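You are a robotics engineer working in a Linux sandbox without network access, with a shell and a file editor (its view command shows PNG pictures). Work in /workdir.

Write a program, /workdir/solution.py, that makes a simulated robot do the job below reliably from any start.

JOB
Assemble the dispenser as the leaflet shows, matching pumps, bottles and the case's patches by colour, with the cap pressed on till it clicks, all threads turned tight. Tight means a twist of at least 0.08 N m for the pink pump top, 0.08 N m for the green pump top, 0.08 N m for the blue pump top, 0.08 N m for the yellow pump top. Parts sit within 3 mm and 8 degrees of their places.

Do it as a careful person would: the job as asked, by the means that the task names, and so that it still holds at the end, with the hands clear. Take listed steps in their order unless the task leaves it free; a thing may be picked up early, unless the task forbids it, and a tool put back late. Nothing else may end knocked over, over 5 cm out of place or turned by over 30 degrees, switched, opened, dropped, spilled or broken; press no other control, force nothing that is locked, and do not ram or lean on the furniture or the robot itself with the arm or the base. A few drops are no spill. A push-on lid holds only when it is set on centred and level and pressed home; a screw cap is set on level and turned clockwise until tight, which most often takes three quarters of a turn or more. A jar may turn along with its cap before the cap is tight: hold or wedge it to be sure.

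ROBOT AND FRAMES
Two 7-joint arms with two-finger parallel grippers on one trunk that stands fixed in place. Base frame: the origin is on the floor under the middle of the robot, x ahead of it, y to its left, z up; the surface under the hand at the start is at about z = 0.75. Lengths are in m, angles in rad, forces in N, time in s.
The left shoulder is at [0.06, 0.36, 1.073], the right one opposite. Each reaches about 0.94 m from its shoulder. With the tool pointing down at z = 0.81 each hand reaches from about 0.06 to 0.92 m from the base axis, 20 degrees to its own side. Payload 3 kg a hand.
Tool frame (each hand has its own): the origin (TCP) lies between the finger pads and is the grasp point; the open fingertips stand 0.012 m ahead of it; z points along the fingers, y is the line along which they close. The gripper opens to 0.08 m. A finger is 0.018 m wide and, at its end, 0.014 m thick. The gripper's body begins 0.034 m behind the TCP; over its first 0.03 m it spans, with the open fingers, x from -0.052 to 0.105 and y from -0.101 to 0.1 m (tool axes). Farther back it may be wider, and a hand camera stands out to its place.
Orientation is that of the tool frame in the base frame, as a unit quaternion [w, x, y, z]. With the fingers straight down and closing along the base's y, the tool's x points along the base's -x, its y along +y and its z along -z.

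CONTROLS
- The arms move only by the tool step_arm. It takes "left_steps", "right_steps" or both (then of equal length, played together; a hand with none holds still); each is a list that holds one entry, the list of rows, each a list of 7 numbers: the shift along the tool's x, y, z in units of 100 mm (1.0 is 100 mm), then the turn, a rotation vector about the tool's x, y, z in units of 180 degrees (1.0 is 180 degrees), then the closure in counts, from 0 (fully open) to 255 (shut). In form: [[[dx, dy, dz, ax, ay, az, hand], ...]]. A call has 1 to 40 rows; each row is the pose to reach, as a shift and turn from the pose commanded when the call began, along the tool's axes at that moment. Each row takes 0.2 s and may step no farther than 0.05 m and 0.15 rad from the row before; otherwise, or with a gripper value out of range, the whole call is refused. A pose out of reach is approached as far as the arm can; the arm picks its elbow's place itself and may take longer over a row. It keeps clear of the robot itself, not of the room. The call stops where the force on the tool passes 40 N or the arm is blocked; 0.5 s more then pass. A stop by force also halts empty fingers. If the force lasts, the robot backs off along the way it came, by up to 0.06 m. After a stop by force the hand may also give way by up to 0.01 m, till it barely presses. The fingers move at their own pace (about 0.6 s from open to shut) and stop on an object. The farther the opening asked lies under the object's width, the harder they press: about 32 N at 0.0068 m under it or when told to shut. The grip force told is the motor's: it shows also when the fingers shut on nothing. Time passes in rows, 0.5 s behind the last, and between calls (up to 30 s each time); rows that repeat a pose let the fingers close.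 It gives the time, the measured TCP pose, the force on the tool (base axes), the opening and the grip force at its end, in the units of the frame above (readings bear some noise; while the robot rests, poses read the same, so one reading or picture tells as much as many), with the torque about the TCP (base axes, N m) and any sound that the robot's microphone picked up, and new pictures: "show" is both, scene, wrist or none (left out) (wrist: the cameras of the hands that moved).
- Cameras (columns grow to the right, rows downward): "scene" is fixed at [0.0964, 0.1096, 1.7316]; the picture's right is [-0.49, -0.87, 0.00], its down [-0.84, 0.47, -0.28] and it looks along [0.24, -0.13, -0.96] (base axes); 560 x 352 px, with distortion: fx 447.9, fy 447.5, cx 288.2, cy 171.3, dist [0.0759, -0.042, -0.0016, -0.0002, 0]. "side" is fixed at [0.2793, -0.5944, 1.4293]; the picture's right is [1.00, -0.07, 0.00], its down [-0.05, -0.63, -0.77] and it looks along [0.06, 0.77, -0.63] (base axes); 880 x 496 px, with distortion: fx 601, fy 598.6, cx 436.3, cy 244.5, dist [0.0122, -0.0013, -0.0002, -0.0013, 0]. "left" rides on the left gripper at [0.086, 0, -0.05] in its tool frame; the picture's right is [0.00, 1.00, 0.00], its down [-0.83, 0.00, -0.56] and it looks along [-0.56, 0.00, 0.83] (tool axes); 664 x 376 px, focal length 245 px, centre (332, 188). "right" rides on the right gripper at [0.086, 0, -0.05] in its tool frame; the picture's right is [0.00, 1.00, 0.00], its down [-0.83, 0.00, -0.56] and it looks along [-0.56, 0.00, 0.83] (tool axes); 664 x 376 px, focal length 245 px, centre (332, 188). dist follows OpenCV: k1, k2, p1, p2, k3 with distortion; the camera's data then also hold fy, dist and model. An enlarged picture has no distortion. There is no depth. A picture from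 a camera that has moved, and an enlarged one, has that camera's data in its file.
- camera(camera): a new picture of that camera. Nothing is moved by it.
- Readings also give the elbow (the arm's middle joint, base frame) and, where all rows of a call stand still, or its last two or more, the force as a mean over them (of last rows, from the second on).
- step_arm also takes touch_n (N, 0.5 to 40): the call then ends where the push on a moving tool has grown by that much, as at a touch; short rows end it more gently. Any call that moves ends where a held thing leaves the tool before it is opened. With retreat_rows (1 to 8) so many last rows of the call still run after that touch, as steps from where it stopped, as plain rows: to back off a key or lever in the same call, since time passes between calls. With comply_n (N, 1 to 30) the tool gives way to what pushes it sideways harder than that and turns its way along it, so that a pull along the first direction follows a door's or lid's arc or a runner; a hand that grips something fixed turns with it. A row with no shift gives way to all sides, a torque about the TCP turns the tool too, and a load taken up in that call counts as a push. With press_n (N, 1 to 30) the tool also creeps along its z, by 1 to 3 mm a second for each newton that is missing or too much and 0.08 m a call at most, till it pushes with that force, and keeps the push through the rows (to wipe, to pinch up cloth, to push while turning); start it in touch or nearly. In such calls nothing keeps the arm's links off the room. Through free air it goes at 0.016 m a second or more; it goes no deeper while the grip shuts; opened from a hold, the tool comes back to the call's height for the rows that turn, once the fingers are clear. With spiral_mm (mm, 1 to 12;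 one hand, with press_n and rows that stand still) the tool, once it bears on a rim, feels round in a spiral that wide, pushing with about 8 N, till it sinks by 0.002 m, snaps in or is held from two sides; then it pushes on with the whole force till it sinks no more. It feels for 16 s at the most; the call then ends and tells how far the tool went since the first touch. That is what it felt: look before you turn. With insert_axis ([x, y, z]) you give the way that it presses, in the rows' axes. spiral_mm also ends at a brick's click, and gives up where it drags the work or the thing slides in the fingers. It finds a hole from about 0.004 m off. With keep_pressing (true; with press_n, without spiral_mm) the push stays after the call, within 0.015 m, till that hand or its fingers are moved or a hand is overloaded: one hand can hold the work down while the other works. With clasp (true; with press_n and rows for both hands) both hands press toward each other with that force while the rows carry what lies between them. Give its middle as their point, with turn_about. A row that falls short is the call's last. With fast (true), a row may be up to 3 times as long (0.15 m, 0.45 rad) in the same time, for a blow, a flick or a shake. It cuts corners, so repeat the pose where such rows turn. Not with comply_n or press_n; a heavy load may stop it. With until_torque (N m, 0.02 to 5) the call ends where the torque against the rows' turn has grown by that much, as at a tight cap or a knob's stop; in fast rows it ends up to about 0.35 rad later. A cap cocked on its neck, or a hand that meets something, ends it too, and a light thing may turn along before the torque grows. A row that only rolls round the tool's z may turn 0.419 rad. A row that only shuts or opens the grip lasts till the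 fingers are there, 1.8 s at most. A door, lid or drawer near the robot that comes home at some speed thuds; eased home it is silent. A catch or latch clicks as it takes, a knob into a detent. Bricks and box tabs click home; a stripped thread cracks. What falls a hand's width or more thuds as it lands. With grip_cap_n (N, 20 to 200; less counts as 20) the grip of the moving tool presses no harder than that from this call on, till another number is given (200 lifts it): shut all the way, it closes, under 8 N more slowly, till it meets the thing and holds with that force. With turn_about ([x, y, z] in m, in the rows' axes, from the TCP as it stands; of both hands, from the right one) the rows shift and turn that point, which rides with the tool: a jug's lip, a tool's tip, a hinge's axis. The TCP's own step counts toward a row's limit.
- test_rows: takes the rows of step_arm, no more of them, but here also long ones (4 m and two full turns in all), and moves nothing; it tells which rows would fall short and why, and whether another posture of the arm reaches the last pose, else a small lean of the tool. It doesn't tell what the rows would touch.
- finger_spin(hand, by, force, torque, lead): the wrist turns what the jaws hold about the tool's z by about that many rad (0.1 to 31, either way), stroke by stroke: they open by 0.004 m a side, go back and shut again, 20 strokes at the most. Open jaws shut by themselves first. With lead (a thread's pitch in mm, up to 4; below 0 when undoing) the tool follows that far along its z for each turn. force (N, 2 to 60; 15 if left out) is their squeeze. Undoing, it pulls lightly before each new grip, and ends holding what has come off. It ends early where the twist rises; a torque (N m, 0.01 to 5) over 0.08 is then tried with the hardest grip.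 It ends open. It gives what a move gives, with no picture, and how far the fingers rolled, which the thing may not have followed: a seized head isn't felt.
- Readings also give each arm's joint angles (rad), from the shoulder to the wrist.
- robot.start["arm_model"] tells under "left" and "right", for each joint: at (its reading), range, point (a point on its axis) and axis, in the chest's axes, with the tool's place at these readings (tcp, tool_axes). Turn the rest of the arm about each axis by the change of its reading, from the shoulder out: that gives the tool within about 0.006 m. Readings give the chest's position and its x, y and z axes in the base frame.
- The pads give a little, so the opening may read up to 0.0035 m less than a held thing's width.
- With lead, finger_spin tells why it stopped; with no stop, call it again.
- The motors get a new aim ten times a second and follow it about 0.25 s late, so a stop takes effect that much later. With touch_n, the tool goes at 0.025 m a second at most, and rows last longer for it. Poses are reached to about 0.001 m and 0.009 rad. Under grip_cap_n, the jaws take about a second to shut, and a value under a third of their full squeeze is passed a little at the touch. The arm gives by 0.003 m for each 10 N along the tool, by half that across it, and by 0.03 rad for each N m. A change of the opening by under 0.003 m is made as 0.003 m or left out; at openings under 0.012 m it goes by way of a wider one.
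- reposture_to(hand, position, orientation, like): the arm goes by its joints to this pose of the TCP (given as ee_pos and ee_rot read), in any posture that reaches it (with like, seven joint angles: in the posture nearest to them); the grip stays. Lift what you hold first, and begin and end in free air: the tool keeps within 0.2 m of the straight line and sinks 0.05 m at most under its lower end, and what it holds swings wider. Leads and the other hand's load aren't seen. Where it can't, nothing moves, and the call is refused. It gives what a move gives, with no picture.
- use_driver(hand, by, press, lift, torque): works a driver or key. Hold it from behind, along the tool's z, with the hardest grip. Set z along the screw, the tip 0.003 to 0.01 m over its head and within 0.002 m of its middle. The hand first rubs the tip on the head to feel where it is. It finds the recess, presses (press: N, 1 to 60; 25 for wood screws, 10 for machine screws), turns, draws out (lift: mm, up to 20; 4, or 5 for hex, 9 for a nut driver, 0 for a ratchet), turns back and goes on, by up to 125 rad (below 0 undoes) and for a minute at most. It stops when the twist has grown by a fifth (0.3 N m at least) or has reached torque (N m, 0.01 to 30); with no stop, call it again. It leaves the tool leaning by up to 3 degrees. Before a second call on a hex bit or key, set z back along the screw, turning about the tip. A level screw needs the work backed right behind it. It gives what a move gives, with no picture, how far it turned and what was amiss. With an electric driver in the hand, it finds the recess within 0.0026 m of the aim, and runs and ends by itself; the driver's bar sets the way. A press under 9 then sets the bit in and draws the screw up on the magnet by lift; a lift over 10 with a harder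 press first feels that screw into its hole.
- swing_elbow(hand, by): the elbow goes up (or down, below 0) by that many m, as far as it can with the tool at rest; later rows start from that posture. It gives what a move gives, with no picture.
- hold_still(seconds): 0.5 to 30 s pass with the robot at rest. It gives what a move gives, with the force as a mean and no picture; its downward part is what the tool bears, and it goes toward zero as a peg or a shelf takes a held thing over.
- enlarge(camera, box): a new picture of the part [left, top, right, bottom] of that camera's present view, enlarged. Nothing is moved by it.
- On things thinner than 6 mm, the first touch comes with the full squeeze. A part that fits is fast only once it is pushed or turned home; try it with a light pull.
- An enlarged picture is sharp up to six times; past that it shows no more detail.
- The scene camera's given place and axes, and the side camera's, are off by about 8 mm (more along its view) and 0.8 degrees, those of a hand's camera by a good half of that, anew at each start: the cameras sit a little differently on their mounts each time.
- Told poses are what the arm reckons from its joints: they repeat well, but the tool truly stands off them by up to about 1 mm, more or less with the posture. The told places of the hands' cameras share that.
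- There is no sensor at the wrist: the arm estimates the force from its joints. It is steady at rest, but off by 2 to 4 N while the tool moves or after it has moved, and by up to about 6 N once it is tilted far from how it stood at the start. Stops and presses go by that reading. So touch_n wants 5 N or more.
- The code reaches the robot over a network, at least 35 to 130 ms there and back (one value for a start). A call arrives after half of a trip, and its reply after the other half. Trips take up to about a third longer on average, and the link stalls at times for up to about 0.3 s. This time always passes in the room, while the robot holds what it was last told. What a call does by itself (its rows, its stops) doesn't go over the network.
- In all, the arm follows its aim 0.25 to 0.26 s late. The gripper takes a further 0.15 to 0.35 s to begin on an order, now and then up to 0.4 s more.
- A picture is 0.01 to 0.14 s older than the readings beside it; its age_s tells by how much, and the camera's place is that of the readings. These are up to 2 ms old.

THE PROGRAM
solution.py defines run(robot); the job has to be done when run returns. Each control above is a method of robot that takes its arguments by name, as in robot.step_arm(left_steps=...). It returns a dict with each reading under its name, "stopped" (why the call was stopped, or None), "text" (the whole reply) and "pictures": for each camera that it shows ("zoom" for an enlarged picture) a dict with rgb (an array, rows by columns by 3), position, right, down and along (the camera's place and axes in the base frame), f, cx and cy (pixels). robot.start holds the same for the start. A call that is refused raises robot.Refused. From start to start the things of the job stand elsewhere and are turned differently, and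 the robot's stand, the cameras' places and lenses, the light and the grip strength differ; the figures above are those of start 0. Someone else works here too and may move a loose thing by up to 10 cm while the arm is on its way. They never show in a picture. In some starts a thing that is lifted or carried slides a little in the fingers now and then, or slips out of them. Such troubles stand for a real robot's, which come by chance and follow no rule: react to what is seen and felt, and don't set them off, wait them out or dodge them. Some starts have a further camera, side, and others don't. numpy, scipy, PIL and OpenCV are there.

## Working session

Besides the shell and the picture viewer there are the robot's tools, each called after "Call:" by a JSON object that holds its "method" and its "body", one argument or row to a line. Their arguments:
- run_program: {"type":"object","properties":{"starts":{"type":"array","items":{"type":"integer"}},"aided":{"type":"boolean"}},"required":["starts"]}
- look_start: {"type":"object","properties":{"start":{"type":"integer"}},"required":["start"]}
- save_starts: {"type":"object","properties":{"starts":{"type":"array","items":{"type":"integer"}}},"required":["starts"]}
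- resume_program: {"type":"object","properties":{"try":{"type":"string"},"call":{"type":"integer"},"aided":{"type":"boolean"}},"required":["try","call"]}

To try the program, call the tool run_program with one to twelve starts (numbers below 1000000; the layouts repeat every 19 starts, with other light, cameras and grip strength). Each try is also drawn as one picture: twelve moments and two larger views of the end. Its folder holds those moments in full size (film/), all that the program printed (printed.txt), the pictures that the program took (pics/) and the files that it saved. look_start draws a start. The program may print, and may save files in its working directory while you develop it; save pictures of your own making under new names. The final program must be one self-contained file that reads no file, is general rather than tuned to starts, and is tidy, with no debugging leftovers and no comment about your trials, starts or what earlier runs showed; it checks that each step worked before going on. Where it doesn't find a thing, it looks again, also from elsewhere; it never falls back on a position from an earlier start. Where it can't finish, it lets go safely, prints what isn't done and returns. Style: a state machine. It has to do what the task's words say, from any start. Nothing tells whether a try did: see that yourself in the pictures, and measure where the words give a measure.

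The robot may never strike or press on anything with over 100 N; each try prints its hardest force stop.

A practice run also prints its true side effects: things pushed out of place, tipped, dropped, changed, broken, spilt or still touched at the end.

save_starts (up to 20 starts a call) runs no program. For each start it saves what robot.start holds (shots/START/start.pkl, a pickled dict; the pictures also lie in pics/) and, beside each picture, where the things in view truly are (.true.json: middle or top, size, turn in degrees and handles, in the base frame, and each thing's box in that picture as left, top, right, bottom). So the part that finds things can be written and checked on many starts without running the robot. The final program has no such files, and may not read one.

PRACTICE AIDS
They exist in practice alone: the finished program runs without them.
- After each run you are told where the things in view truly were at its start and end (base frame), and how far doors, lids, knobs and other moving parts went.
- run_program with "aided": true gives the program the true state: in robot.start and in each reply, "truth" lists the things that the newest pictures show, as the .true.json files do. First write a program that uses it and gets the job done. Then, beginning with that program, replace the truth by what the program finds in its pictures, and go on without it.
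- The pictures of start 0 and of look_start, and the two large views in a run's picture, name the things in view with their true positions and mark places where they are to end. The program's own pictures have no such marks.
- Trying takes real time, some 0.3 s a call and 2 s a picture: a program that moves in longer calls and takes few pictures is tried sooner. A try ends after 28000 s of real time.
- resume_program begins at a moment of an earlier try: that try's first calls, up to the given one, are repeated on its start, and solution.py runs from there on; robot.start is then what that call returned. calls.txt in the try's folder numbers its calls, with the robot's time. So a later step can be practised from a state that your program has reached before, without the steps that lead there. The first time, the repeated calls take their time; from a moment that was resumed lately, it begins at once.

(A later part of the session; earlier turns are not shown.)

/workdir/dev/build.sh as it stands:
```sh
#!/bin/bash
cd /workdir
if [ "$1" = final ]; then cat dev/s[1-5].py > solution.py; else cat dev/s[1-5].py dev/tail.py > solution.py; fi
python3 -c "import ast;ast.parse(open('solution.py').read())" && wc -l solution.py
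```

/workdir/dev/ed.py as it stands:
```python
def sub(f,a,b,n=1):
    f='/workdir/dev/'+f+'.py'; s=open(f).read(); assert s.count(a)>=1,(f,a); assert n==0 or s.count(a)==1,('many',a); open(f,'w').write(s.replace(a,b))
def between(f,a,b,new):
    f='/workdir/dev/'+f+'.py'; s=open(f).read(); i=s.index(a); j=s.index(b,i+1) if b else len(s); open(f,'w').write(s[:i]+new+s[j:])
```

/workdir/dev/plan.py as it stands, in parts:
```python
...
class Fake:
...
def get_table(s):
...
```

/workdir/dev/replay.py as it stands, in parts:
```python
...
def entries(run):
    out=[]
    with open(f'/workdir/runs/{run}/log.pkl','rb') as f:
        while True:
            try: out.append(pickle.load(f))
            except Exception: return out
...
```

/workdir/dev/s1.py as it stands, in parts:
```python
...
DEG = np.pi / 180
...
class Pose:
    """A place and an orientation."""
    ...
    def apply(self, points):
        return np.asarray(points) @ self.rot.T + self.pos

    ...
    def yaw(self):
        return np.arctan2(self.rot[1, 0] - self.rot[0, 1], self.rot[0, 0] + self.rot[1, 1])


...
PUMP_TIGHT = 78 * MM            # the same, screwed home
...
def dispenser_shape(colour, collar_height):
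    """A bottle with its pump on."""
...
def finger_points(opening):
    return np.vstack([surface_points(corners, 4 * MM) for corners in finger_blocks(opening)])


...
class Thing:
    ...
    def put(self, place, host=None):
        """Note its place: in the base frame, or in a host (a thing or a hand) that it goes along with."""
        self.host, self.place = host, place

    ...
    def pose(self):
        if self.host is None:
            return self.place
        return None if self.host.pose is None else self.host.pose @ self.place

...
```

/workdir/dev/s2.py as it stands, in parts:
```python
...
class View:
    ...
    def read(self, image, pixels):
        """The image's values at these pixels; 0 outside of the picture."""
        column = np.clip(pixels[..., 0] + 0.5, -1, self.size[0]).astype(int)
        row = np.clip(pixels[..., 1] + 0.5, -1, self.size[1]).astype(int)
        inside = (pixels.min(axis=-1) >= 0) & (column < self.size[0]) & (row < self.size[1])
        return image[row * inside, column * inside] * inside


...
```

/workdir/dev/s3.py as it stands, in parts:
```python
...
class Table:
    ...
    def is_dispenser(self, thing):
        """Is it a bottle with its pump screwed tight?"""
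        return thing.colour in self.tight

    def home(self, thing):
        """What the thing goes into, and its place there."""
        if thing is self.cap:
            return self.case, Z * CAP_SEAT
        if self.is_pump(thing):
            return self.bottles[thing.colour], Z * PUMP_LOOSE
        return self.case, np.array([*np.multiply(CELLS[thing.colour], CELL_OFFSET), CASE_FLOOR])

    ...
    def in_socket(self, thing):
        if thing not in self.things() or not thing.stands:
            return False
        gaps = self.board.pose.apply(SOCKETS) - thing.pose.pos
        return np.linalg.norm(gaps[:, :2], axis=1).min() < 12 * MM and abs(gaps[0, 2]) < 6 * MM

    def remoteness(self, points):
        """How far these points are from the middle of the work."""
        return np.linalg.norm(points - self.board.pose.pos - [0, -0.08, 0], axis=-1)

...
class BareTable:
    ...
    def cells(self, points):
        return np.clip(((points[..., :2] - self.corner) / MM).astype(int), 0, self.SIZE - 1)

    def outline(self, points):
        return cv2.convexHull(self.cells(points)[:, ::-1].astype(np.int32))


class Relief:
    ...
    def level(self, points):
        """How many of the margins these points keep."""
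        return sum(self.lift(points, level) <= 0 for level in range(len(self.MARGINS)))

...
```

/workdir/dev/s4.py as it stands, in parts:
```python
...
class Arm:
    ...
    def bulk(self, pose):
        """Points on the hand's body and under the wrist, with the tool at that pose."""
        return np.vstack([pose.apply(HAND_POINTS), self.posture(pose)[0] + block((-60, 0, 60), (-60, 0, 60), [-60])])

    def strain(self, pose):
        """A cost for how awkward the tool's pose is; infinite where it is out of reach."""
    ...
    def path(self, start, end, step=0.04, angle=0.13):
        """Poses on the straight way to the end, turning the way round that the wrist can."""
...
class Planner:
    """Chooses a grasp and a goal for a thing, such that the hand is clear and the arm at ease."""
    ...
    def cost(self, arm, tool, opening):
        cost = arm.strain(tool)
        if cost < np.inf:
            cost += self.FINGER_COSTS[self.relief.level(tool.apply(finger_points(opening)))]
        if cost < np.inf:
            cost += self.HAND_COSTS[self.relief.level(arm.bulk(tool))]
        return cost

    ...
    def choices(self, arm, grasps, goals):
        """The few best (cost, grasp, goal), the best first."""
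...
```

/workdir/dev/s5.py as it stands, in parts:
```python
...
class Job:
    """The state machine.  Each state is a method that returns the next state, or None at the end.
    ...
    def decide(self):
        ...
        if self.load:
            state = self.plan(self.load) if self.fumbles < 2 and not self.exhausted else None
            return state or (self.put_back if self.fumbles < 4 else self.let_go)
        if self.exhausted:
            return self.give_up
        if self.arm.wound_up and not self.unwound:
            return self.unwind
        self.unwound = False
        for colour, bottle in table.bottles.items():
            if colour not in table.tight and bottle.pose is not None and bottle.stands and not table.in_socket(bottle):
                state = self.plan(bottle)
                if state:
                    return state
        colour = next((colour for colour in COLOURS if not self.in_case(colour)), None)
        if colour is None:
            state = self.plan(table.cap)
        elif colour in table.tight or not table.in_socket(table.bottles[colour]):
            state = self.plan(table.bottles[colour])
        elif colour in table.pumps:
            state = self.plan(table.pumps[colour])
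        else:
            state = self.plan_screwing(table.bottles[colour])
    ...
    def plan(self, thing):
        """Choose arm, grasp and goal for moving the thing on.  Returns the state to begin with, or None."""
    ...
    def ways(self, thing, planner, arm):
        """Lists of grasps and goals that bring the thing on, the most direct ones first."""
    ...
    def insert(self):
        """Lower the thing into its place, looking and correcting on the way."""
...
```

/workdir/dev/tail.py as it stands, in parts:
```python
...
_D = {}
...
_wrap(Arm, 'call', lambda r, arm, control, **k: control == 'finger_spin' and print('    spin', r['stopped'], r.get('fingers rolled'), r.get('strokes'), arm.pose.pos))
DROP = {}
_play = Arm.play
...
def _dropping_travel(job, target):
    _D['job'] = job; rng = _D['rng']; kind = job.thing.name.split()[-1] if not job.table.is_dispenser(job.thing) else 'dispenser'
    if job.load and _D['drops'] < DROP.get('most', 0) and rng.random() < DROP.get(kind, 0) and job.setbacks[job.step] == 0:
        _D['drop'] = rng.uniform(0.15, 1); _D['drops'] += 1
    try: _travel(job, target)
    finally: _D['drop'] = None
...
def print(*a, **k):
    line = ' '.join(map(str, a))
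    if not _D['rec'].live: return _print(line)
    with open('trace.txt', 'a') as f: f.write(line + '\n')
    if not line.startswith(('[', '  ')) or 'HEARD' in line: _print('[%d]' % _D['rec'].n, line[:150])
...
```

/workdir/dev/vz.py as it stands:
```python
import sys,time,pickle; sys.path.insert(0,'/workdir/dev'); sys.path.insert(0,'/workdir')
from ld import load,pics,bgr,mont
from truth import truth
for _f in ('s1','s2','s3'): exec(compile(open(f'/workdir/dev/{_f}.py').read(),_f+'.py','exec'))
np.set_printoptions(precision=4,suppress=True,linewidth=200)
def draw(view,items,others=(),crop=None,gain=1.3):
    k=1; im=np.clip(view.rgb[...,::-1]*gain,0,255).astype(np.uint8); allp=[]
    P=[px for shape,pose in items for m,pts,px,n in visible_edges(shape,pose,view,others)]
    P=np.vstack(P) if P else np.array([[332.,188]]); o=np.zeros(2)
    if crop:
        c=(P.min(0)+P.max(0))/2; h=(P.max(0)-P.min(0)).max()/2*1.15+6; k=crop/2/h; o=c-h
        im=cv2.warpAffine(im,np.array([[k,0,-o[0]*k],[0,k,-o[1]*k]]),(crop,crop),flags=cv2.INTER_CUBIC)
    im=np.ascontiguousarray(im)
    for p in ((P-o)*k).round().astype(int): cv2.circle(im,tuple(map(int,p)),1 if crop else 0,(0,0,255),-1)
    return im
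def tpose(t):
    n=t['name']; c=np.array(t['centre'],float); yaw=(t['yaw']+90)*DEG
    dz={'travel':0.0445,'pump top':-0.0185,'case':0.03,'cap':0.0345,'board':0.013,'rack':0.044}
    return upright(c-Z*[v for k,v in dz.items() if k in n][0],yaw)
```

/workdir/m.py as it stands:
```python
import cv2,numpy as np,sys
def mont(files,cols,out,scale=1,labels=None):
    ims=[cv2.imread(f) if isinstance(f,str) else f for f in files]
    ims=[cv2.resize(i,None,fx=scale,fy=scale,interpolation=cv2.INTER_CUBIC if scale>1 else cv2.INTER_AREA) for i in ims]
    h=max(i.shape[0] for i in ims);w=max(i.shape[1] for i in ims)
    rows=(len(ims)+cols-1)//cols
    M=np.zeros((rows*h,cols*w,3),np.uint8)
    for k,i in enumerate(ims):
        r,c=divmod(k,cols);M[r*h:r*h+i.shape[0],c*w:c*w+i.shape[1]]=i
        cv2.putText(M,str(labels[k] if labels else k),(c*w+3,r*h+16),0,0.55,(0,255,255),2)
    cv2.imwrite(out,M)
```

```bash
cd /workdir; export OMP_NUM_THREADS=1 OPENBLAS_NUM_THREADS=1; cat > t4.py <<'E'
import sys; sys.argv=['x']; exec(open('/workdir/dev/plan.py').read())
table=get_table(18); b=table.bottles['blue']; job=Job(Fake()); job.table=table; a=job.arm
print(b.pose.pos,b.pose.rot, table.case.pose.pos)
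del table.pumps['yellow']; y=table.bottles['yellow']; table.tight.add('yellow'); y.shape=dispenser_shape('yellow',PUMP_TIGHT); y.put(Pose(table.home(y)[1]),table.case)
pl=Planner(table,b)
for grasps,goals in job.ways(b,pl,a):
    pc=[g.cost+pl.cost(a,b.pose@g.tool,g.opening) for g in grasps]
    print(len(grasps),len(goals),'pick',np.sort(pc)[:4],'goal',np.sort([g.cost for g in goals])[:4],len(pl.choices(a,grasps,goals)))
for g in grasps[:24:2]:
    t=b.pose@g.tool; print(t.pos,'%.0f'%(a.yaw(t)/DEG),a.strain(t),pl.relief.level(t.apply(finger_points(g.opening))),pl.relief.level(a.bulk(t)))
h=pl.relief.heights; c=table.bare.cells(b.middle); im=np.clip(h[c[0]-150:c[0]+150,c[1]-150:c[1]+150]*2000,0,255).astype(np.uint8); im=cv2.cvtColor(im,cv2.COLOR_GRAY2BGR)
for p in b.pieces: cv2.polylines(im,[table.bare.outline(p)-c[::-1]+150],True,(255,0,0))
cv2.imwrite('v1.png',cv2.resize(im[::-1,::-1],None,fx=2,fy=2))
E
python3 t4.py; grep -l "drag:" runs/*/trace.txt
```

```text
[0.4921 0.1677 0.7614] [[-0.      0.9638 -0.2667]
 [-0.     -0.2667 -0.9638]
 [-1.      0.      0.    ]] [0.5282 0.1169 0.75  ]
4 8 pick [inf inf inf inf] goal [0.9259 0.9259 0.9259 0.9259] 0
4 192 pick [inf inf inf inf] goal [0.0525 0.0525 0.0525 0.0525] 0
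40 128 pick [inf inf inf inf] goal [1.9123 2.0072 2.0249 2.0275] 0
36 72 pick [inf inf inf inf] goal [4.7841 6.4125 6.5841 6.8841] 0
[0.48   0.1244 0.7842] -105 0.1840767748716919 0 0
[0.48   0.1244 0.7842] -45 0.07935701975203216 0 0
[0.48   0.1244 0.7842] 15 0.02536273536762759 1 0
[0.48   0.1244 0.7842] 75 0.42754056681196356 0 0
[0.48   0.1244 0.7842] -225 0.7320459647693245 0 0
[0.48   0.1244 0.7842] -165 0.2887965299913517 1 0
[0.4854 0.1436 0.7842] -105 0.18407677487169194 0 0
[0.4854 0.1436 0.7842] -45 0.07935701975203213 1 0
[0.4854 0.1436 0.7842] 15 0.025362735367627565 0 0
[0.4854 0.1436 0.7842] 75 0.38683610615128783 0 0
[0.4854 0.1436 0.7842] -225 0.7727504254300002 1 0
[0.4854 0.1436 0.7842] -165 0.2887965299913517 0 0
```

View /workdir/v1.png

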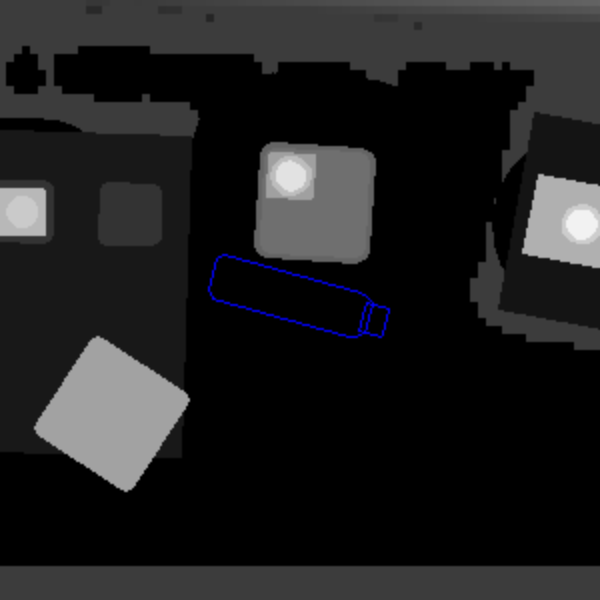

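```bash
cd /workdir; export OMP_NUM_THREADS=1 OPENBLAS_NUM_THREADS=1; grep -E "^\[|grasp|goal|Setback|END" runs/015_start37/trace.txt | head -32 | cut -c1-150; tail -2 runs/015_start37/trace.txt; cat > t3.py <<'E'
exec(open('/workdir/dev/ed.py').read())
sub('s5','''        for colour, bottle in table.bottles.items():
            if colour not in table.tight and bottle.pose is not None and bottle.stands and not table.in_socket(bottle):
                state = self.plan(bottle)
                if state:
                    return state
''','''        for bottle in table.strays():
            state = self.plan(bottle)
            if state:
                return state
''')
sub('s3','''    def remoteness(self''','''    def strays(self):
        """Bottles that go into sockets ahead of their turn: those that could be knocked over,
        and those that lie where the dispensers in the case would bar the hand."""
        return [bottle for bottle in self.bottles.values()
                if bottle.pose is not None and not self.is_dispenser(bottle) and not self.in_socket(bottle)
                and (bottle.stands or np.linalg.norm(bottle.middle - (self.case.pose or Pose()).pos) < 0.14)]

    def remoteness(self''')
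E
python3 t3.py; timeout 500 python3 dev/plan.py 18 | grep -v "pump  " | cut -c1-170
```

```text
   move the blue bottle                 grasp [-23.   0.  45.] open 0 yaw -15 lean 0 -> yaw -15 lean 0 [0.4721 0.1331 0.7614] cost 0.0 0.5 4.8 cpu 1.1
   move the blue bottle                 grasp [-3.  0. 66.] open 38 yaw -105 lean 0 -> yaw -0 lean 0 [0.5101 0.5514 0.7614] cost 3.0 1.4 2.4 cpu 0.5
   move the yellow bottle to the case   grasp [ 0.  0. 92.] open 36 yaw -2 lean 0 -> yaw -3 lean 0 case cost 0.0 0.1 0.0 cpu 0.6
   move the blue bottle                 grasp [-6.  0. 66.] open 38 yaw -0 lean 45 -> yaw -2 lean 45 board cost 1.5 1.4 4.3 cpu 0.1
   move the blue bottle to the case     grasp [ 0.  0. 92.] open 36 yaw -92 lean 0 -> yaw -93 lean 0 case cost 0.0 0.2 1.3 cpu 0.6
   move the pink bottle to the case     grasp [ 0.  0. 92.] open 36 yaw -1 lean 0 -> yaw -3 lean 0 case cost 0.0 0.0 0.5 cpu 0.6
   move the green bottle to the case    grasp [-4. -4. 92.] open 36 yaw 41 lean 0 -> yaw 42 lean 0 case cost 0.5 0.1 1.6 cpu 0.9
   move the cap to the case             grasp [ 0.  0. 54.] open 80 yaw -34 lean 0 -> yaw -3 lean 0 case cost 0.0 0.1 0.1 cpu 0.1grep: runs/015_start37/trace.txt: No such file or directory
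tail: cannot open 'runs/015_start37/trace.txt' for reading: No such file or directory
```

```bash
cd /workdir; grep -E "drag|END|assembled|Not done" runs/015_start37/printed.txt | head; python3 - <<'E'
exec(open('/workdir/dev/ed.py').read())
sub('tail',"DROP = {}","DROP = dict(most=4, bottle=0.5, pump=0.4, dispenser=0.4, cap=0.6)")
sub('tail',"    if job.load and _D['drops']","    _D.setdefault('lying', job.table.bottles['green'].pose is not None and not job.table.bottles['green'].stands)\n    if _D['lying'] and job.load and _D['drops']")
E
dev/build.sh
```

```text
[31 t=66 r=210] drag: move the blue bottle
[56 t=116 r=274] drag: move the blue bottle
The dispenser is assembled.
2079 solution.py
```

Call:
{"method": "run_program", "body": {
  "starts": [20,24,31,40,56,34,35,36],
  "aided": true
}}

```text
start 20: the program ran to its end; ended at 563 s after 325 calls; force stops 0; side effects: none; picture: runs/019_start20/film.png
truly, at the start (base frame, m): dispenser case middle [0.464, -0.026, 0.78], turned -87.0 degrees; pink travel bottle middle [0.512, 0.146, 0.806], turned 127.0 degrees; green travel bottle middle [0.472, 0.368, 0.762], turned 2.0 degrees; blue travel bottle middle [0.509, 0.076, 0.806], turned -152.0 degrees; yellow travel bottle middle [0.48, 0.207, 0.806], turned -90.0 degrees; pink pump top middle [0.489, -0.173, 0.819], turned -92.0 degrees; green pump top middle [0.486, -0.281, 0.819], turned -92.0 degrees; blue pump top middle [0.491, -0.119, 0.819], turned -92.0 degrees; yellow pump top middle [0.488, -0.227, 0.819], turned -92.0 degrees; dispenser cap middle [0.367, 0.214, 0.796], turned 76.0 degrees; bottle board middle [0.44, 0.18, 0.763], turned -90.0 degrees; pump rack middle [0.489, -0.2, 0.794], turned -92.0 degrees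; dispenser leaflet middle [0.659, -0.109, 0.883], turned -90.0 degrees; crumpled tissue middle [0.722, 0.319, 0.757], its own corners [[0.655, 0.332, 0.76], [0.708, 0.255, 0.758], [0.788, 0.299, 0.756], [0.753, 0.386, 0.755]], 74% lying open; right desk drawer middle [0.49, -0.003, 0.649], slid to 0.0 (shut 0.0, open 0.35); leather pouch middle [0.853, 0.098, 0.789]
truly, at the end (base frame, m): dispenser case middle [0.463, -0.027, 0.78], turned -87.0 degrees; pink travel bottle middle [0.437, 0.18, 0.78], turned 83.0 degrees; green travel bottle middle [0.472, 0.368, 0.762], turned 2.0 degrees; blue travel bottle middle [0.48, 0.099, 0.806], turned 180.0 degrees; yellow travel bottle middle [0.474, -0.013, 0.797], turned -177.0 degrees; pink pump top middle [0.489, -0.173, 0.819], turned -92.0 degrees; green pump top middle [0.486, -0.281, 0.819], turned -92.0 degrees; blue pump top middle [0.498, -0.032, 0.76], turned 173.0 degrees; yellow pump top middle [0.474, -0.012, 0.813], turned 175.0 degrees; dispenser cap middle [0.367, 0.214, 0.796], turned 76.0 degrees; bottle board middle [0.44, 0.18, 0.763], turned -90.0 degrees
truly, parts that move: right desk drawer slides from 0 (shut) to 350 (open) mm: 0 at the start, 0 to 0 on the way, 0 at the end; left desk drawer slides from 0 (shut) to 350 (open) mm: 0 at the start, 0 to 0 on the way, 0 at the end; sprayer button slides from 0 (shut) to 4 (open) mm: -0 at the start, -0 to -0 on the way, -0 at the end
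[57] Setback (move the pink bottle): the left arm was stopped: stopped in row 19 (left hand): the held thing left the tool; the commanded pose is now the m
[124] DROP yellow bottle row 4 of 10
[125]       HEARD thud call 125
[126] Setback (move the yellow bottle to the case): the left arm was stopped: the held thing left the tool
[206] DROP blue pump row 4 of 24
[207]       HEARD thud call 207
[208] Setback (move the blue pump): the left arm was stopped: the held thing left the tool
[228] Setback (move the blue pump): there is no way to get at the blue pump
[247] Setback (move the blue pump): there is no way to get at the blue pump
[267] Setback (move the blue pump): there is no way to get at the blue pump
[287] Setback (move the blue pump): there is no way to get at the blue pump
[307] Setback (move the blue pump): there is no way to get at the blue pump
[324] Setback (move the blue pump): there is no way to get at the blue pump
[325] Not done: the blue pump is not screwed tight; the blue bottle is not in the case; the pink pump is not screwed tight; the pink bottle is not in the ca
[325] END calls 325 t=563 r=1129

start 24: the program ran to its end; ended at 744 s after 457 calls; force stops 0; side effects: none; picture: runs/019_start24/film.png
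truly, at the start (base frame, m): dispenser case middle [0.383, 0.093, 0.78], turned -104.0 degrees; pink travel bottle middle [0.387, 0.241, 0.806], turned -100.0 degrees; green travel bottle middle [0.445, 0.43, 0.762], turned -106.0 degrees; blue travel bottle middle [0.377, 0.188, 0.806], turned -100.0 degrees; yellow travel bottle middle [0.396, 0.295, 0.806], turned -100.0 degrees; pink pump top middle [0.353, -0.075, 0.819], turned -99.0 degrees; green pump top middle [0.337, -0.182, 0.819], turned -99.0 degrees; blue pump top middle [0.361, -0.022, 0.819], turned -99.0 degrees; yellow pump top middle [0.345, -0.129, 0.819], turned -99.0 degrees; dispenser cap middle [0.328, 0.366, 0.796], turned 169.0 degrees; hand soap pump middle [0.726, -0.086, 0.937], slid to -0.0 (shut 0.0, open 0.013); hand soap bottle collar middle [0.734, -0.093, 0.836], turned -132.0 degrees; hand soap bottle middle [0.734, -0.093, 0.828], turned -132.0 degrees; round cap middle [0.734, 0.0, 0.829], turned -82.0 degrees; pointed cap middle [0.727, 0.035, 0.841], turned -90.0 degrees; cooling lotion bottle middle [0.734, 0.0, 0.788], turned -82.0 degrees
truly, at the end (base frame, m): dispenser case middle [0.383, 0.093, 0.78], turned -105.0 degrees; pink travel bottle middle [0.373, 0.109, 0.797], turned -105.0 degrees; green travel bottle middle [0.406, 0.348, 0.806], turned -11.0 degrees; blue travel bottle middle [0.392, 0.078, 0.797], turned 165.0 degrees; yellow travel bottle middle [0.399, 0.103, 0.797], turned -15.0 degrees; pink pump top middle [0.373, 0.109, 0.813], turned -102.0 degrees; green pump top middle [0.508, 0.331, 0.761], turned 106.0 degrees; blue pump top middle [0.392, 0.078, 0.813], turned 167.0 degrees; yellow pump top middle [0.399, 0.102, 0.813], turned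 -16.0 degrees; dispenser cap middle [0.329, 0.366, 0.796], turned 169.0 degrees; bottle board middle [0.352, 0.275, 0.763], turned -101.0 degrees; dispenser leaflet middle [0.565, 0.09, 0.883], turned -90.0 degrees
truly, parts that move: hand soap pump slides from 0 (shut) to 13 (open) mm: -0 at the start, -0 to -0 on the way, -0 at the end; right desk drawer slides from 0 (shut) to 350 (open) mm: 0 at the start, 0 to 0 on the way, 0 at the end; left desk drawer slides from 0 (shut) to 350 (open) mm: 0 at the start, 0 to 0 on the way, 0 at the end
[68] DROP yellow bottle row 2 of 10
[69]       HEARD thud call 69
[70] Setback (move the yellow bottle to the case): the left arm was stopped: the held thing left the tool
[156] DROP blue bottle row 3 of 8
[158] Setback (move the blue bottle to the case): the left arm was stopped: the held thing left the tool
[284] DROP green bottle row 26 of 38
[285]       HEARD thud call 285
[286] Setback (move the green bottle): the left arm was stopped: the held thing left the tool
[355] DROP green pump row 21 of 24
[356]       HEARD thud call 356
[357] Setback (move the green pump): the left arm was stopped: the held thing left the tool
[374] Setback (move the green pump): there is no way to get at the green pump
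[391] Setback (move the green pump): there is no way to get at the green pump
[408] Setback (move the green pump): there is no way to get at the green pump
[425] Setback (move the green pump): there is no way to get at the green pump
[439] Setback (move the green pump): there is no way to get at the green pump
[456] Setback (move the green pump): there is no way to get at the green pump
[457] Not done: the green pump is not screwed tight; the green bottle is not in the case; the cap is not pressed on.
[457] END calls 457 t=744 r=1354

start 31: the program ran to its end; ended at 273 s after 162 calls; force stops 0; side effects: none; picture: runs/019_start31/film.png
truly, at the start (base frame, m): dispenser case middle [0.545, 0.078, 0.78], turned -90.0 degrees; pink travel bottle middle [0.517, 0.229, 0.806], turned -96.0 degrees; green travel bottle middle [0.602, 0.41, 0.762], turned -27.0 degrees; blue travel bottle middle [0.511, 0.175, 0.806], turned -96.0 degrees; yellow travel bottle middle [0.523, 0.282, 0.806], turned -96.0 degrees; pink pump top middle [0.493, -0.073, 0.819], turned -101.0 degrees; green pump top middle [0.473, -0.179, 0.819], turned -101.0 degrees; blue pump top middle [0.503, -0.02, 0.819], turned -101.0 degrees; yellow pump top middle [0.483, -0.126, 0.819], turned -101.0 degrees; dispenser cap middle [0.426, 0.372, 0.793], turned 146.0 degrees; pump rack middle [0.489, -0.099, 0.794], turned -101.0 degrees; dispenser leaflet middle [0.689, -0.006, 0.883], turned -91.0 degrees; hand soap pump middle [0.876, -0.086, 0.937], slid to -0.0 (shut 0.0, open 0.013); bottle board middle [0.48, 0.26, 0.763], turned -96.0 degrees; hand soap bottle collar middle [0.884, -0.093, 0.836], turned -132.0 degrees; hand soap bottle middle [0.884,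 -0.093, 0.828], turned -132.0 degrees
truly, at the end (base frame, m): dispenser case middle [0.545, 0.078, 0.78], turned -90.0 degrees; pink travel bottle middle [0.517, 0.229, 0.806], turned -96.0 degrees; green travel bottle middle [0.602, 0.41, 0.762], turned -27.0 degrees; blue travel bottle middle [0.511, 0.175, 0.806], turned -96.0 degrees; yellow travel bottle middle [0.523, 0.282, 0.806], turned -96.0 degrees; pink pump top middle [0.493, -0.073, 0.819], turned -101.0 degrees; green pump top middle [0.473, -0.179, 0.819], turned -101.0 degrees; blue pump top middle [0.503, -0.02, 0.819], turned -100.0 degrees; yellow pump top middle [0.54, 0.11, 0.816], turned 172.0 degrees; dispenser cap middle [0.426, 0.372, 0.793], turned 146.0 degrees; hand soap pump middle [0.876, -0.086, 0.937], slid to -0.0 (shut 0.0, open 0.013); dispenser leaflet middle [0.689, -0.006, 0.883], turned -91.0 degrees; hand soap bottle collar middle [0.884, -0.093, 0.836], turned -132.0 degrees; pump rack middle [0.489, -0.099, 0.794], turned -101.0 degrees; hand soap bottle middle [0.884, -0.093, 0.828], turned -132.0 degrees; round cap middle [0.884, 0.0, 0.829], turned -82.0 degrees
truly, parts that move: hand soap pump slides from 0 (shut) to 13 (open) mm: -0 at the start, -0 to -0 on the way, -0 at the end; right desk drawer slides from 0 (shut) to 350 (open) mm: 0 at the start, 0 to 0 on the way, 0 at the end
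[32] DROP yellow pump row 4 of 24
[34] Setback (move the yellow pump): the left arm was stopped: the held thing left the tool
[51] Setback (move the yellow pump): the yellow pump is not to be seen
[75] Setback (move the yellow pump): the yellow pump is not where it was
[99] Setback (move the yellow pump): the yellow pump is not where it was
[119] Setback (move the yellow pump): the yellow pump is not to be seen
[140] Setback (move the yellow pump): the yellow pump is not where it was
[161] Setback (move the yellow pump): the yellow pump is not where it was
[162] Not done: the yellow pump is not screwed tight; the yellow bottle is not in the case; the blue pump is not screwed tight; the blue bottle is not in th
[162] END calls 162 t=272 r=662

start 40: the program ran to its end; ended at 330 s after 188 calls; force stops 0; side effects: none; picture: runs/019_start40/film.png
truly, at the start (base frame, m): dispenser case middle [0.436, 0.008, 0.78], turned -63.0 degrees; pink travel bottle middle [0.41, 0.154, 0.806], turned -98.0 degrees; green travel bottle middle [0.511, 0.255, 0.762], turned 176.0 degrees; blue travel bottle middle [0.372, 0.085, 0.806], turned -153.0 degrees; yellow travel bottle middle [0.417, 0.207, 0.806], turned -98.0 degrees; pink pump top middle [0.406, -0.152, 0.819], turned -84.0 degrees; green pump top middle [0.417, -0.26, 0.819], turned -84.0 degrees; blue pump top middle [0.401, -0.099, 0.819], turned -84.0 degrees; yellow pump top middle [0.412, -0.206, 0.819], turned -84.0 degrees; dispenser cap middle [0.313, 0.164, 0.796], turned 8.0 degrees; hand soap pump middle [0.776, -0.186, 0.937], slid to -0.0 (shut 0.0, open 0.013); hand soap bottle collar middle [0.784, -0.193, 0.836], turned -132.0 degrees; dispenser leaflet middle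 [0.6, 0.022, 0.883], turned -89.0 degrees; pump rack middle [0.409, -0.179, 0.794], turned -84.0 degrees; hand soap bottle middle [0.784, -0.193, 0.828], turned -132.0 degrees; round cap middle [0.783, -0.1, 0.829], turned -82.0 degrees
truly, at the end (base frame, m): dispenser case middle [0.436, 0.008, 0.78], turned -63.0 degrees; pink travel bottle middle [0.41, 0.154, 0.806], turned -98.0 degrees; green travel bottle middle [0.511, 0.255, 0.762], turned 176.0 degrees; blue travel bottle middle [0.33, 0.112, 0.774], turned 67.0 degrees; yellow travel bottle middle [0.417, 0.207, 0.806], turned -98.0 degrees; pink pump top middle [0.406, -0.152, 0.819], turned -84.0 degrees; green pump top middle [0.417, -0.26, 0.819], turned -84.0 degrees; blue pump top middle [0.401, -0.099, 0.819], turned -84.0 degrees; yellow pump top middle [0.424, 0.012, 0.812], turned 25.0 degrees; dispenser cap middle [0.313, 0.164, 0.796], turned 8.0 degrees; hand soap pump middle [0.776, -0.186, 0.937], slid to -0.0 (shut 0.0, open 0.013); dispenser leaflet middle [0.6, 0.022, 0.883], turned -89.0 degrees; hand soap bottle collar middle [0.784, -0.193, 0.836], turned -132.0 degrees; pump rack middle [0.409, -0.179, 0.794], turned -84.0 degrees; round cap middle [0.783, -0.1, 0.829], turned -82.0 degrees; hand soap bottle middle [0.784, -0.193, 0.828], turned -132.0 degrees
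truly, parts that move: hand soap pump slides from 0 (shut) to 13 (open) mm: -0 at the start, -0 to -0 on the way, -0 at the end; right desk drawer slides from 0 (shut) to 350 (open) mm: 0 at the start, 0 to 0 on the way, 0 at the end
[35] DROP blue bottle row 10 of 22
[36]       HEARD thud call 36
[37] Setback (move the blue bottle): the left arm was stopped: the held thing left the tool
[65] DROP yellow pump row 14 of 24
[66]       HEARD thud call 66
[67] Setback (move the yellow pump): the left arm was stopped: the held thing left the tool
[84] Setback (move the yellow pump): the yellow pump is not to be seen
[105] Setback (move the yellow pump): the yellow pump is not where it was
[122] Setback (move the yellow pump): the yellow pump is not to be seen
[139] Setback (move the yellow pump): the yellow pump is not to be seen
[163] Setback (move the yellow pump): the yellow pump is not where it was
[187] Setback (move the yellow pump): the yellow pump is not where it was
[188] Not done: the yellow pump is not screwed tight; the yellow bottle is not in the case; the blue pump is not screwed tight; the blue bottle is not in th
[188] END calls 188 t=330 r=839

start 56: the program ran to its end; ended at 676 s after 362 calls; force stops 0; side effects: none; picture: runs/019_start56/film.png
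truly, at the start (base frame, m): dispenser case middle [0.528, 0.118, 0.78], turned -93.0 degrees; pink travel bottle middle [0.523, 0.264, 0.806], turned -91.0 degrees; green travel bottle middle [0.526, 0.372, 0.806], turned -91.0 degrees; blue travel bottle middle [0.479, 0.125, 0.762], turned -15.0 degrees; yellow travel bottle middle [0.525, 0.318, 0.806], turned -91.0 degrees; pink pump top middle [0.507, -0.068, 0.819], turned -101.0 degrees; green pump top middle [0.487, -0.174, 0.819], turned -101.0 degrees; blue pump top middle [0.517, -0.015, 0.819], turned -101.0 degrees; yellow pump top middle [0.497, -0.121, 0.819], turned -101.0 degrees; dispenser cap middle [0.422, 0.219, 0.796], turned -124.0 degrees; bottle board middle [0.484, 0.292, 0.763], turned -91.0 degrees; pump rack middle [0.502, -0.095, 0.794], turned -101.0 degrees; hand soap pump middle [0.876, -0.086, 0.937], slid to -0.0 (shut 0.0, open 0.013); hand soap bottle collar middle [0.884, -0.093, 0.836], turned -132.0 degrees; dispenser leaflet middle [0.701, 0.098, 0.883], turned -93.0 degrees; hand soap bottle middle [0.884, -0.093, 0.828], turned -132.0 degrees
truly, at the end (base frame, m): dispenser case middle [0.528, 0.119, 0.78], turned -94.0 degrees; pink travel bottle middle [0.516, 0.133, 0.797], turned -94.0 degrees; green travel bottle middle [0.514, 0.107, 0.797], turned -94.0 degrees; blue travel bottle middle [0.54, 0.106, 0.797], turned 86.0 degrees; yellow travel bottle middle [0.542, 0.131, 0.797], turned -94.0 degrees; pink pump top middle [0.515, 0.133, 0.813], turned -89.0 degrees; green pump top middle [0.514, 0.107, 0.813], turned -88.0 degrees; blue pump top middle [0.539, 0.106, 0.813], turned -90.0 degrees; yellow pump top middle [0.541, 0.132, 0.813], turned -98.0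 degrees; dispenser cap middle [0.528, 0.119, 0.835], turned -94.0 degrees; dispenser leaflet middle [0.701, 0.098, 0.883], turned -93.0 degrees; bottle board middle [0.484, 0.291, 0.763], turned -93.0 degrees; pump rack middle [0.502, -0.095, 0.794], turned -101.0 degrees; right desk drawer middle [0.54, 0.097, 0.649], slid to 0.0 (shut 0.0, open 0.35); pointed cap middle [0.877, 0.035, 0.841], turned -90.0 degrees; hand soap pump middle [0.876, -0.086, 0.937], slid to -0.0 (shut 0.0, open 0.013)
truly, parts that move: hand soap pump slides from 0 (shut) to 13 (open) mm: -0 at the start, -0 to -0 on the way, -0 at the end; right desk drawer slides from 0 (shut) to 350 (open) mm: 0 at the start, 0 to 0 on the way, 0 at the end; laptop lid turns from 0 (shut) to 135 (open) degrees: -0 at the start, -0 to -0 on the way, -0 at the end
[95] Setback (move the blue bottle): there is no way to get at the blue bottle
[358]       HEARD snap call 358
[362] The dispenser is assembled.
[362] END calls 362 t=676 r=1281

start 34: the program ran to its end; ended at 596 s after 329 calls; force stops 0; side effects: none; picture: runs/019_start34/film.png
truly, at the start (base frame, m): dispenser case middle [0.392, -0.117, 0.78], turned -91.0 degrees; pink travel bottle middle [0.359, 0.031, 0.806], turned -107.0 degrees; green travel bottle middle [0.363, 0.153, 0.806], turned 2.0 degrees; blue travel bottle middle [0.343, -0.021, 0.806], turned -107.0 degrees; yellow travel bottle middle [0.402, 0.073, 0.806], turned 72.0 degrees; pink pump top middle [0.334, -0.272, 0.819], turned -77.0 degrees; green pump top middle [0.359, -0.377, 0.819], turned -77.0 degrees; blue pump top middle [0.321, -0.219, 0.819], turned -77.0 degrees; yellow pump top middle [0.346, -0.324, 0.819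], turned -77.0 degrees; dispenser cap middle [0.262, 0.069, 0.796], turned -31.0 degrees; pump rack middle [0.34, -0.298, 0.794], turned -77.0 degrees; dispenser leaflet middle [0.562, -0.105, 0.883], turned -89.0 degrees; crumpled tissue middle [0.622, 0.219, 0.757], its own corners [[0.555, 0.232, 0.76], [0.608, 0.155, 0.758], [0.688, 0.199, 0.756], [0.653, 0.286, 0.755]], 74% lying open; bottle board middle [0.328, 0.068, 0.763], turned -107.0 degrees; hand soap pump middle [0.726, -0.286, 0.937], slid to -0.0 (shut 0.0, open 0.013); leather pouch middle [0.753, -0.002, 0.789]
truly, at the end (base frame, m): dispenser case middle [0.393, -0.115, 0.78], turned -92.0 degrees; pink travel bottle middle [0.38, -0.102, 0.797], turned -92.0 degrees; green travel bottle middle [0.379, -0.127, 0.797], turned -92.0 degrees; blue travel bottle middle [0.405, -0.128, 0.797], turned -92.0 degrees; yellow travel bottle middle [0.406, -0.102, 0.797], turned -2.0 degrees; pink pump top middle [0.38, -0.102, 0.813], turned -90.0 degrees; green pump top middle [0.379, -0.127, 0.813], turned -98.0 degrees; blue pump top middle [0.405, -0.128, 0.813], turned -89.0 degrees; yellow pump top middle [0.406, -0.102, 0.813], turned -86.0 degrees; dispenser cap middle [0.393, -0.115, 0.835], turned -2.0 degrees; dispenser leaflet middle [0.562, -0.105, 0.883], turned -89.0 degrees; pump rack middle [0.34, -0.298, 0.794], turned -77.0 degrees; bottle board middle [0.329, 0.069, 0.763], turned -108.0 degrees; right desk drawer middle [0.39, -0.103, 0.649], slid to 0.0 (shut 0.0, open 0.35); hand soap pump middle [0.726, -0.286, 0.937], slid to -0.0 (shut 0.0, open 0.013); pointed cap middle [0.726, -0.165, 0.841], turned -90.0 degrees
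truly, parts that move: hand soap pump slides from 0 (shut) to 13 (open) mm: -0 at the start, -0 to -0 on the way, -0 at the end; right desk drawer slides from 0 (shut) to 350 (open) mm: 0 at the start, 0 to 0 on the way, 0 at the end
[325]       HEARD snap call 325
[329] The dispenser is assembled.
[329] END calls 329 t=596 r=1257

start 35: the program ran to its end; ended at 604 s after 308 calls; force stops 0; side effects: none; picture: runs/019_start35/film.png
truly, at the start (base frame, m): dispenser case middle [0.466, -0.015, 0.78], turned -86.0 degrees; pink travel bottle middle [0.488, 0.164, 0.806], turned -83.0 degrees; green travel bottle middle [0.506, 0.29, 0.806], turned 31.0 degrees; blue travel bottle middle [0.495, 0.11, 0.806], turned -83.0 degrees; yellow travel bottle middle [0.481, 0.217, 0.806], turned -83.0 degrees; pink pump top middle [0.437, -0.172, 0.819], turned -85.0 degrees; green pump top middle [0.447, -0.28, 0.819], turned -85.0 degrees; blue pump top middle [0.433, -0.118, 0.819], turned -85.0 degrees; yellow pump top middle [0.442, -0.226, 0.819], turned -85.0 degrees; dispenser cap middle [0.367, 0.184, 0.796], turned 157.0 degrees; pump rack middle [0.44, -0.199, 0.794], turned -85.0 degrees; crumpled tissue middle [0.722, 0.319, 0.757], its own corners [[0.655, 0.332, 0.76], [0.708, 0.255, 0.758], [0.788, 0.299, 0.756], [0.753, 0.386, 0.755]], 74% lying open; hand soap pump middle [0.826, -0.186, 0.937], slid to -0.0 (shut 0.0, open 0.013); dispenser leaflet middle [0.658, -0.01, 0.883], turned -91.0 degrees; bottle board middle [0.445, 0.185, 0.763], turned -83.0 degrees; hand soap bottle collar middle [0.834, -0.193, 0.836], turned -132.0 degrees
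truly, at the end (base frame, m): dispenser case middle [0.468, -0.016, 0.78], turned -85.0 degrees; pink travel bottle middle [0.454, -0.004, 0.797], turned -85.0 degrees; green travel bottle middle [0.457, -0.03, 0.797], turned -85.0 degrees; blue travel bottle middle [0.482, -0.027, 0.797], turned -85.0 degrees; yellow travel bottle middle [0.48, -0.002, 0.797], turned -85.0 degrees; pink pump top middle [0.454, -0.004, 0.813], turned -80.0 degrees; green pump top middle [0.456, -0.03, 0.813], turned -83.0 degrees; blue pump top middle [0.481, -0.027, 0.813], turned -80.0 degrees; yellow pump top middle [0.48, -0.002, 0.813], turned -82.0 degrees; dispenser cap middle [0.468, -0.016, 0.835], turned -175.0 degrees; dispenser leaflet middle [0.658, -0.01, 0.883], turned -91.0 degrees; pump rack middle [0.44, -0.199, 0.794], turned -85.0 degrees; bottle board middle [0.445, 0.185, 0.763], turned -82.0 degrees; right desk drawer middle [0.49, -0.003, 0.649], slid to 0.0 (shut 0.0, open 0.35); hand soap pump middle [0.826, -0.186, 0.937], slid to -0.0 (shut 0.0, open 0.013); hand soap bottle collar middle [0.834, -0.193, 0.836], turned -132.0 degrees
truly, parts that move: hand soap pump slides from 0 (shut) to 13 (open) mm: -0 at the start, -0 to -0 on the way, -0 at the end; right desk drawer slides from 0 (shut) to 350 (open) mm: 0 at the start, 0 to 0 on the way, 0 at the end
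[303]       HEARD snap call 303
[308] The dispenser is assembled.
[308] END calls 308 t=604 r=1169

start 36: the program ran to its end; ended at 619 s after 334 calls; force stops 0; side effects: none; picture: runs/019_start36/film.png
truly, at the start (base frame, m): dispenser case middle [0.4, -0.053, 0.78], turned -89.0 degrees; pink travel bottle middle [0.393, 0.098, 0.806], turned -79.0 degrees; green travel bottle middle [0.405, 0.186, 0.806], turned -131.0 degrees; blue travel bottle middle [0.403, 0.045, 0.806], turned -79.0 degrees; yellow travel bottle middle [0.419, 0.146, 0.806], turned 14.0 degrees; pink pump top middle [0.334, -0.216, 0.819], turned -92.0 degrees; green pump top middle [0.33, -0.324, 0.819], turned -92.0 degrees; blue pump top middle [0.337, -0.162, 0.819], turned -92.0 degrees; yellow pump top middle [0.332, -0.27, 0.819], turned -92.0 degrees; dispenser cap middle [0.264, 0.056, 0.794], turned 149.0 degrees; hand soap pump middle [0.726, -0.236, 0.937], slid to -0.0 (shut 0.0, open 0.013); hand soap bottle collar middle [0.734, -0.243, 0.836], turned -132.0 degrees; crumpled tissue middle [0.622, 0.269, 0.757], its own corners [[0.555, 0.282, 0.76], [0.608, 0.205, 0.758], [0.688, 0.249, 0.756], [0.653, 0.336, 0.755]], 74% lying open; USB plug middle [0.766, 0.196, 0.758], turned 82.0 degrees; hand soap bottle middle [0.734, -0.243, 0.828], turned -132.0 degrees; leather pouch middle [0.753, 0.048, 0.789]
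truly, at the end (base frame, m): dispenser case middle [0.401, -0.052, 0.78], turned -88.0 degrees; pink travel bottle middle [0.388, -0.039, 0.797], turned -89.0 degrees; green travel bottle middle [0.389, -0.065, 0.797], turned 92.0 degrees; blue travel bottle middle [0.415, -0.064, 0.797], turned -88.0 degrees; yellow travel bottle middle [0.414, -0.038, 0.797], turned 92.0 degrees; pink pump top middle [0.388, -0.039, 0.813], turned -85.0 degrees; green pump top middle [0.388, -0.065, 0.813], turned -84.0 degrees; blue pump top middle [0.414, -0.064, 0.813], turned -87.0 degrees; yellow pump top middle [0.413, -0.038, 0.813], turned -86.0 degrees; dispenser cap middle [0.401, -0.052, 0.835], turned -178.0 degrees; dispenser leaflet middle [0.565, -0.06, 0.883], turned -90.0 degrees; pump rack middle [0.334, -0.243, 0.794], turned -92.0 degrees; bottle board middle [0.349, 0.118, 0.763], turned -81.0 degrees; right desk drawer middle [0.39, -0.053, 0.649], slid to 0.0 (shut 0.0, open 0.35); hand soap pump middle [0.726, -0.236, 0.937], slid to -0.0 (shut 0.0, open 0.013); round cap middle [0.733, -0.149, 0.829], turned -82.0 degrees
truly, parts that move: hand soap pump slides from 0 (shut) to 13 (open) mm: -0 at the start, -0 to -0 on the way, -0 at the end; sprayer button slides from 0 (shut) to 4 (open) mm: -0 at the start, -0 to -0 on the way, -0 at the end; right desk drawer slides from 0 (shut) to 350 (open) mm: 0 at the start, 0 to 0 on the way, 0 at the end
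[330]       HEARD snap call 330
[334] The dispenser is assembled.
[334] END calls 334 t=619 r=1227
```

```bash
cd /workdir
for s in 20 24 31 40; do echo == $s; grep -E "^     (\w+ pump)|Setback|DROP|measure \w+ pump" runs/019_start$s/trace.txt | awk '/DROP .* pump/{f=1} f' | grep -v "0.838 " | head -12 | cut -c1-170; done; python3 - <<'E'
import sys; sys.path.insert(0,'dev')
from replay import *
for s,c in ((20,'blue'),(24,'green'),(31,'yellow'),(40,'yellow')):
    L=entries('019_start%d'%s); print([t for e in L[-30:] if not isinstance(e[2],str) for t in e[2].get('truth') or [] if t['name']==c+' pump top'][-1])
E
python3 - <<'E'
import sys; sys.path.insert(0,'/workdir')
from m import *
import glob
mont([sorted(glob.glob('/workdir/runs/019_start%d/film/*'%s))[-1] for s in (20,24,31,40)],2,'/workdir/v1.png',1.3)
E
```

```text
== 20
DROP blue pump row 4 of 24
Setback (move the blue pump): the left arm was stopped: the held thing left the tool
     blue pump [ 0.5003 -0.0148  0.7609] y81 t95.5 ERR [-0.6 -1.   2.7] yaw 178 tilt 90
Setback (move the blue pump): there is no way to get at the blue pump
     blue pump [ 0.5008 -0.0149  0.7599] y82 t92.2 ERR [ 0.4 -1.2  0.6] yaw 179 tilt 90
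Setback (move the blue pump): there is no way to get at the blue pump
     blue pump [ 0.5008 -0.0148  0.7598] y83 t90.1 ERR [ 0.7 -1.1 -0.2] yaw -180 tilt 90
Setback (move the blue pump): there is no way to get at the blue pump
     blue pump [ 0.5004 -0.0149  0.7601] y83 t90.9 ERR [ 0.3 -1.3  0.4] yaw -180 tilt 90
Setback (move the blue pump): there is no way to get at the blue pump
     blue pump [ 0.5007 -0.0147  0.7598] y83 t89.5 ERR [ 0.7 -1.1 -0.4] yaw -180 tilt 90
Setback (move the blue pump): there is no way to get at the blue pump
== 24
DROP green pump row 21 of 24
Setback (move the green pump): the left arm was stopped: the held thing left the tool
     green pump [0.49   0.3268 0.7609] y-163 t91.1 ERR [-0.3  1.2  0.2] yaw 1 tilt 91
Setback (move the green pump): there is no way to get at the green pump
     green pump [0.4902 0.3267 0.7607] y-163 t91.4 ERR [-0.1  1.2  0.2] yaw 1 tilt 91
Setback (move the green pump): there is no way to get at the green pump
     green pump [0.4904 0.3268 0.7606] y-163 t91.4 ERR [0.1 1.2 0. ] yaw 1 tilt 91
Setback (move the green pump): there is no way to get at the green pump
     green pump [0.4898 0.3268 0.7613] y-163 t91.1 ERR [-0.5  1.2  0.7] yaw 1 tilt 91
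Setback (move the green pump): there is no way to get at the green pump
     green pump [0.4904 0.3269 0.7611] y-163 t91.8 ERR [0.  1.4 0.7] yaw 1 tilt 91
Setback (move the green pump): there is no way to get at the green pump
== 31
DROP yellow pump row 4 of 24
Setback (move the yellow pump): the left arm was stopped: the held thing left the tool
     yellow pump none
Setback (move the yellow pump): the yellow pump is not to be seen
    measure yellow pump q 0.42 moved [ 2.3 -8.1  0.1] [ 0.6116 -0.1267  0.8381] y-11 t9.3 ERR [  71.4 -233.7    3.8] yaw 87 tilt 100
Setback (move the yellow pump): the yellow pump is not where it was
    measure yellow pump q 0.42 moved [ 4.7 -7.6  0.2] [ 0.6162 -0.1258  0.8382] y-11 t7.6 ERR [  76.1 -233.4    3.8] yaw 87 tilt 100
Setback (move the yellow pump): the yellow pump is not where it was
     yellow pump none
Setback (move the yellow pump): the yellow pump is not to be seen
    measure yellow pump q 0.42 moved [ 0.5 -6.6 -0.4] [ 0.6126 -0.1261  0.8376] y-11 t9.0 ERR [  72.6 -233.2    3.4] yaw 87 tilt 100
Setback (move the yellow pump): the yellow pump is not where it was
== 40
DROP yellow pump row 14 of 24
Setback (move the yellow pump): the left arm was stopped: the held thing left the tool
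     yellow pump none
Setback (move the yellow pump): the yellow pump is not to be seen
Setback (move the yellow pump): the yellow pump is not where it was
     yellow pump none
Setback (move the yellow pump): the yellow pump is not to be seen
     yellow pump none
Setback (move the yellow pump): the yellow pump is not to be seen
Setback (move the yellow pump): the yellow pump is not where it was
Setback (move the yellow pump): the yellow pump is not where it was
{'name': 'blue pump top', 'centre': [0.498, -0.032, 0.76], 'size': [0.02, 0.02, 0.103], 'yaw': 173.0, 'tilt': 90, 'foot_top_z': [0.746, 0.773]}
{'name': 'green pump top', 'centre': [0.508, 0.331, 0.761], 'size': [0.02, 0.02, 0.103], 'yaw': 106.0, 'tilt': 91, 'foot_top_z': [0.746, 0.776]}
{'name': 'yellow pump top', 'centre': [0.54, 0.11, 0.816], 'size': [0.02, 0.02, 0.103], 'yaw': 172.0, 'tilt': 100, 'foot_top_z': [0.796, 0.836]}
{'name': 'yellow pump top', 'centre': [0.424, 0.012, 0.812], 'size': [0.02, 0.02, 0.103], 'yaw': 25.0, 'tilt': 88, 'foot_top_z': [0.799, 0.826]}
```

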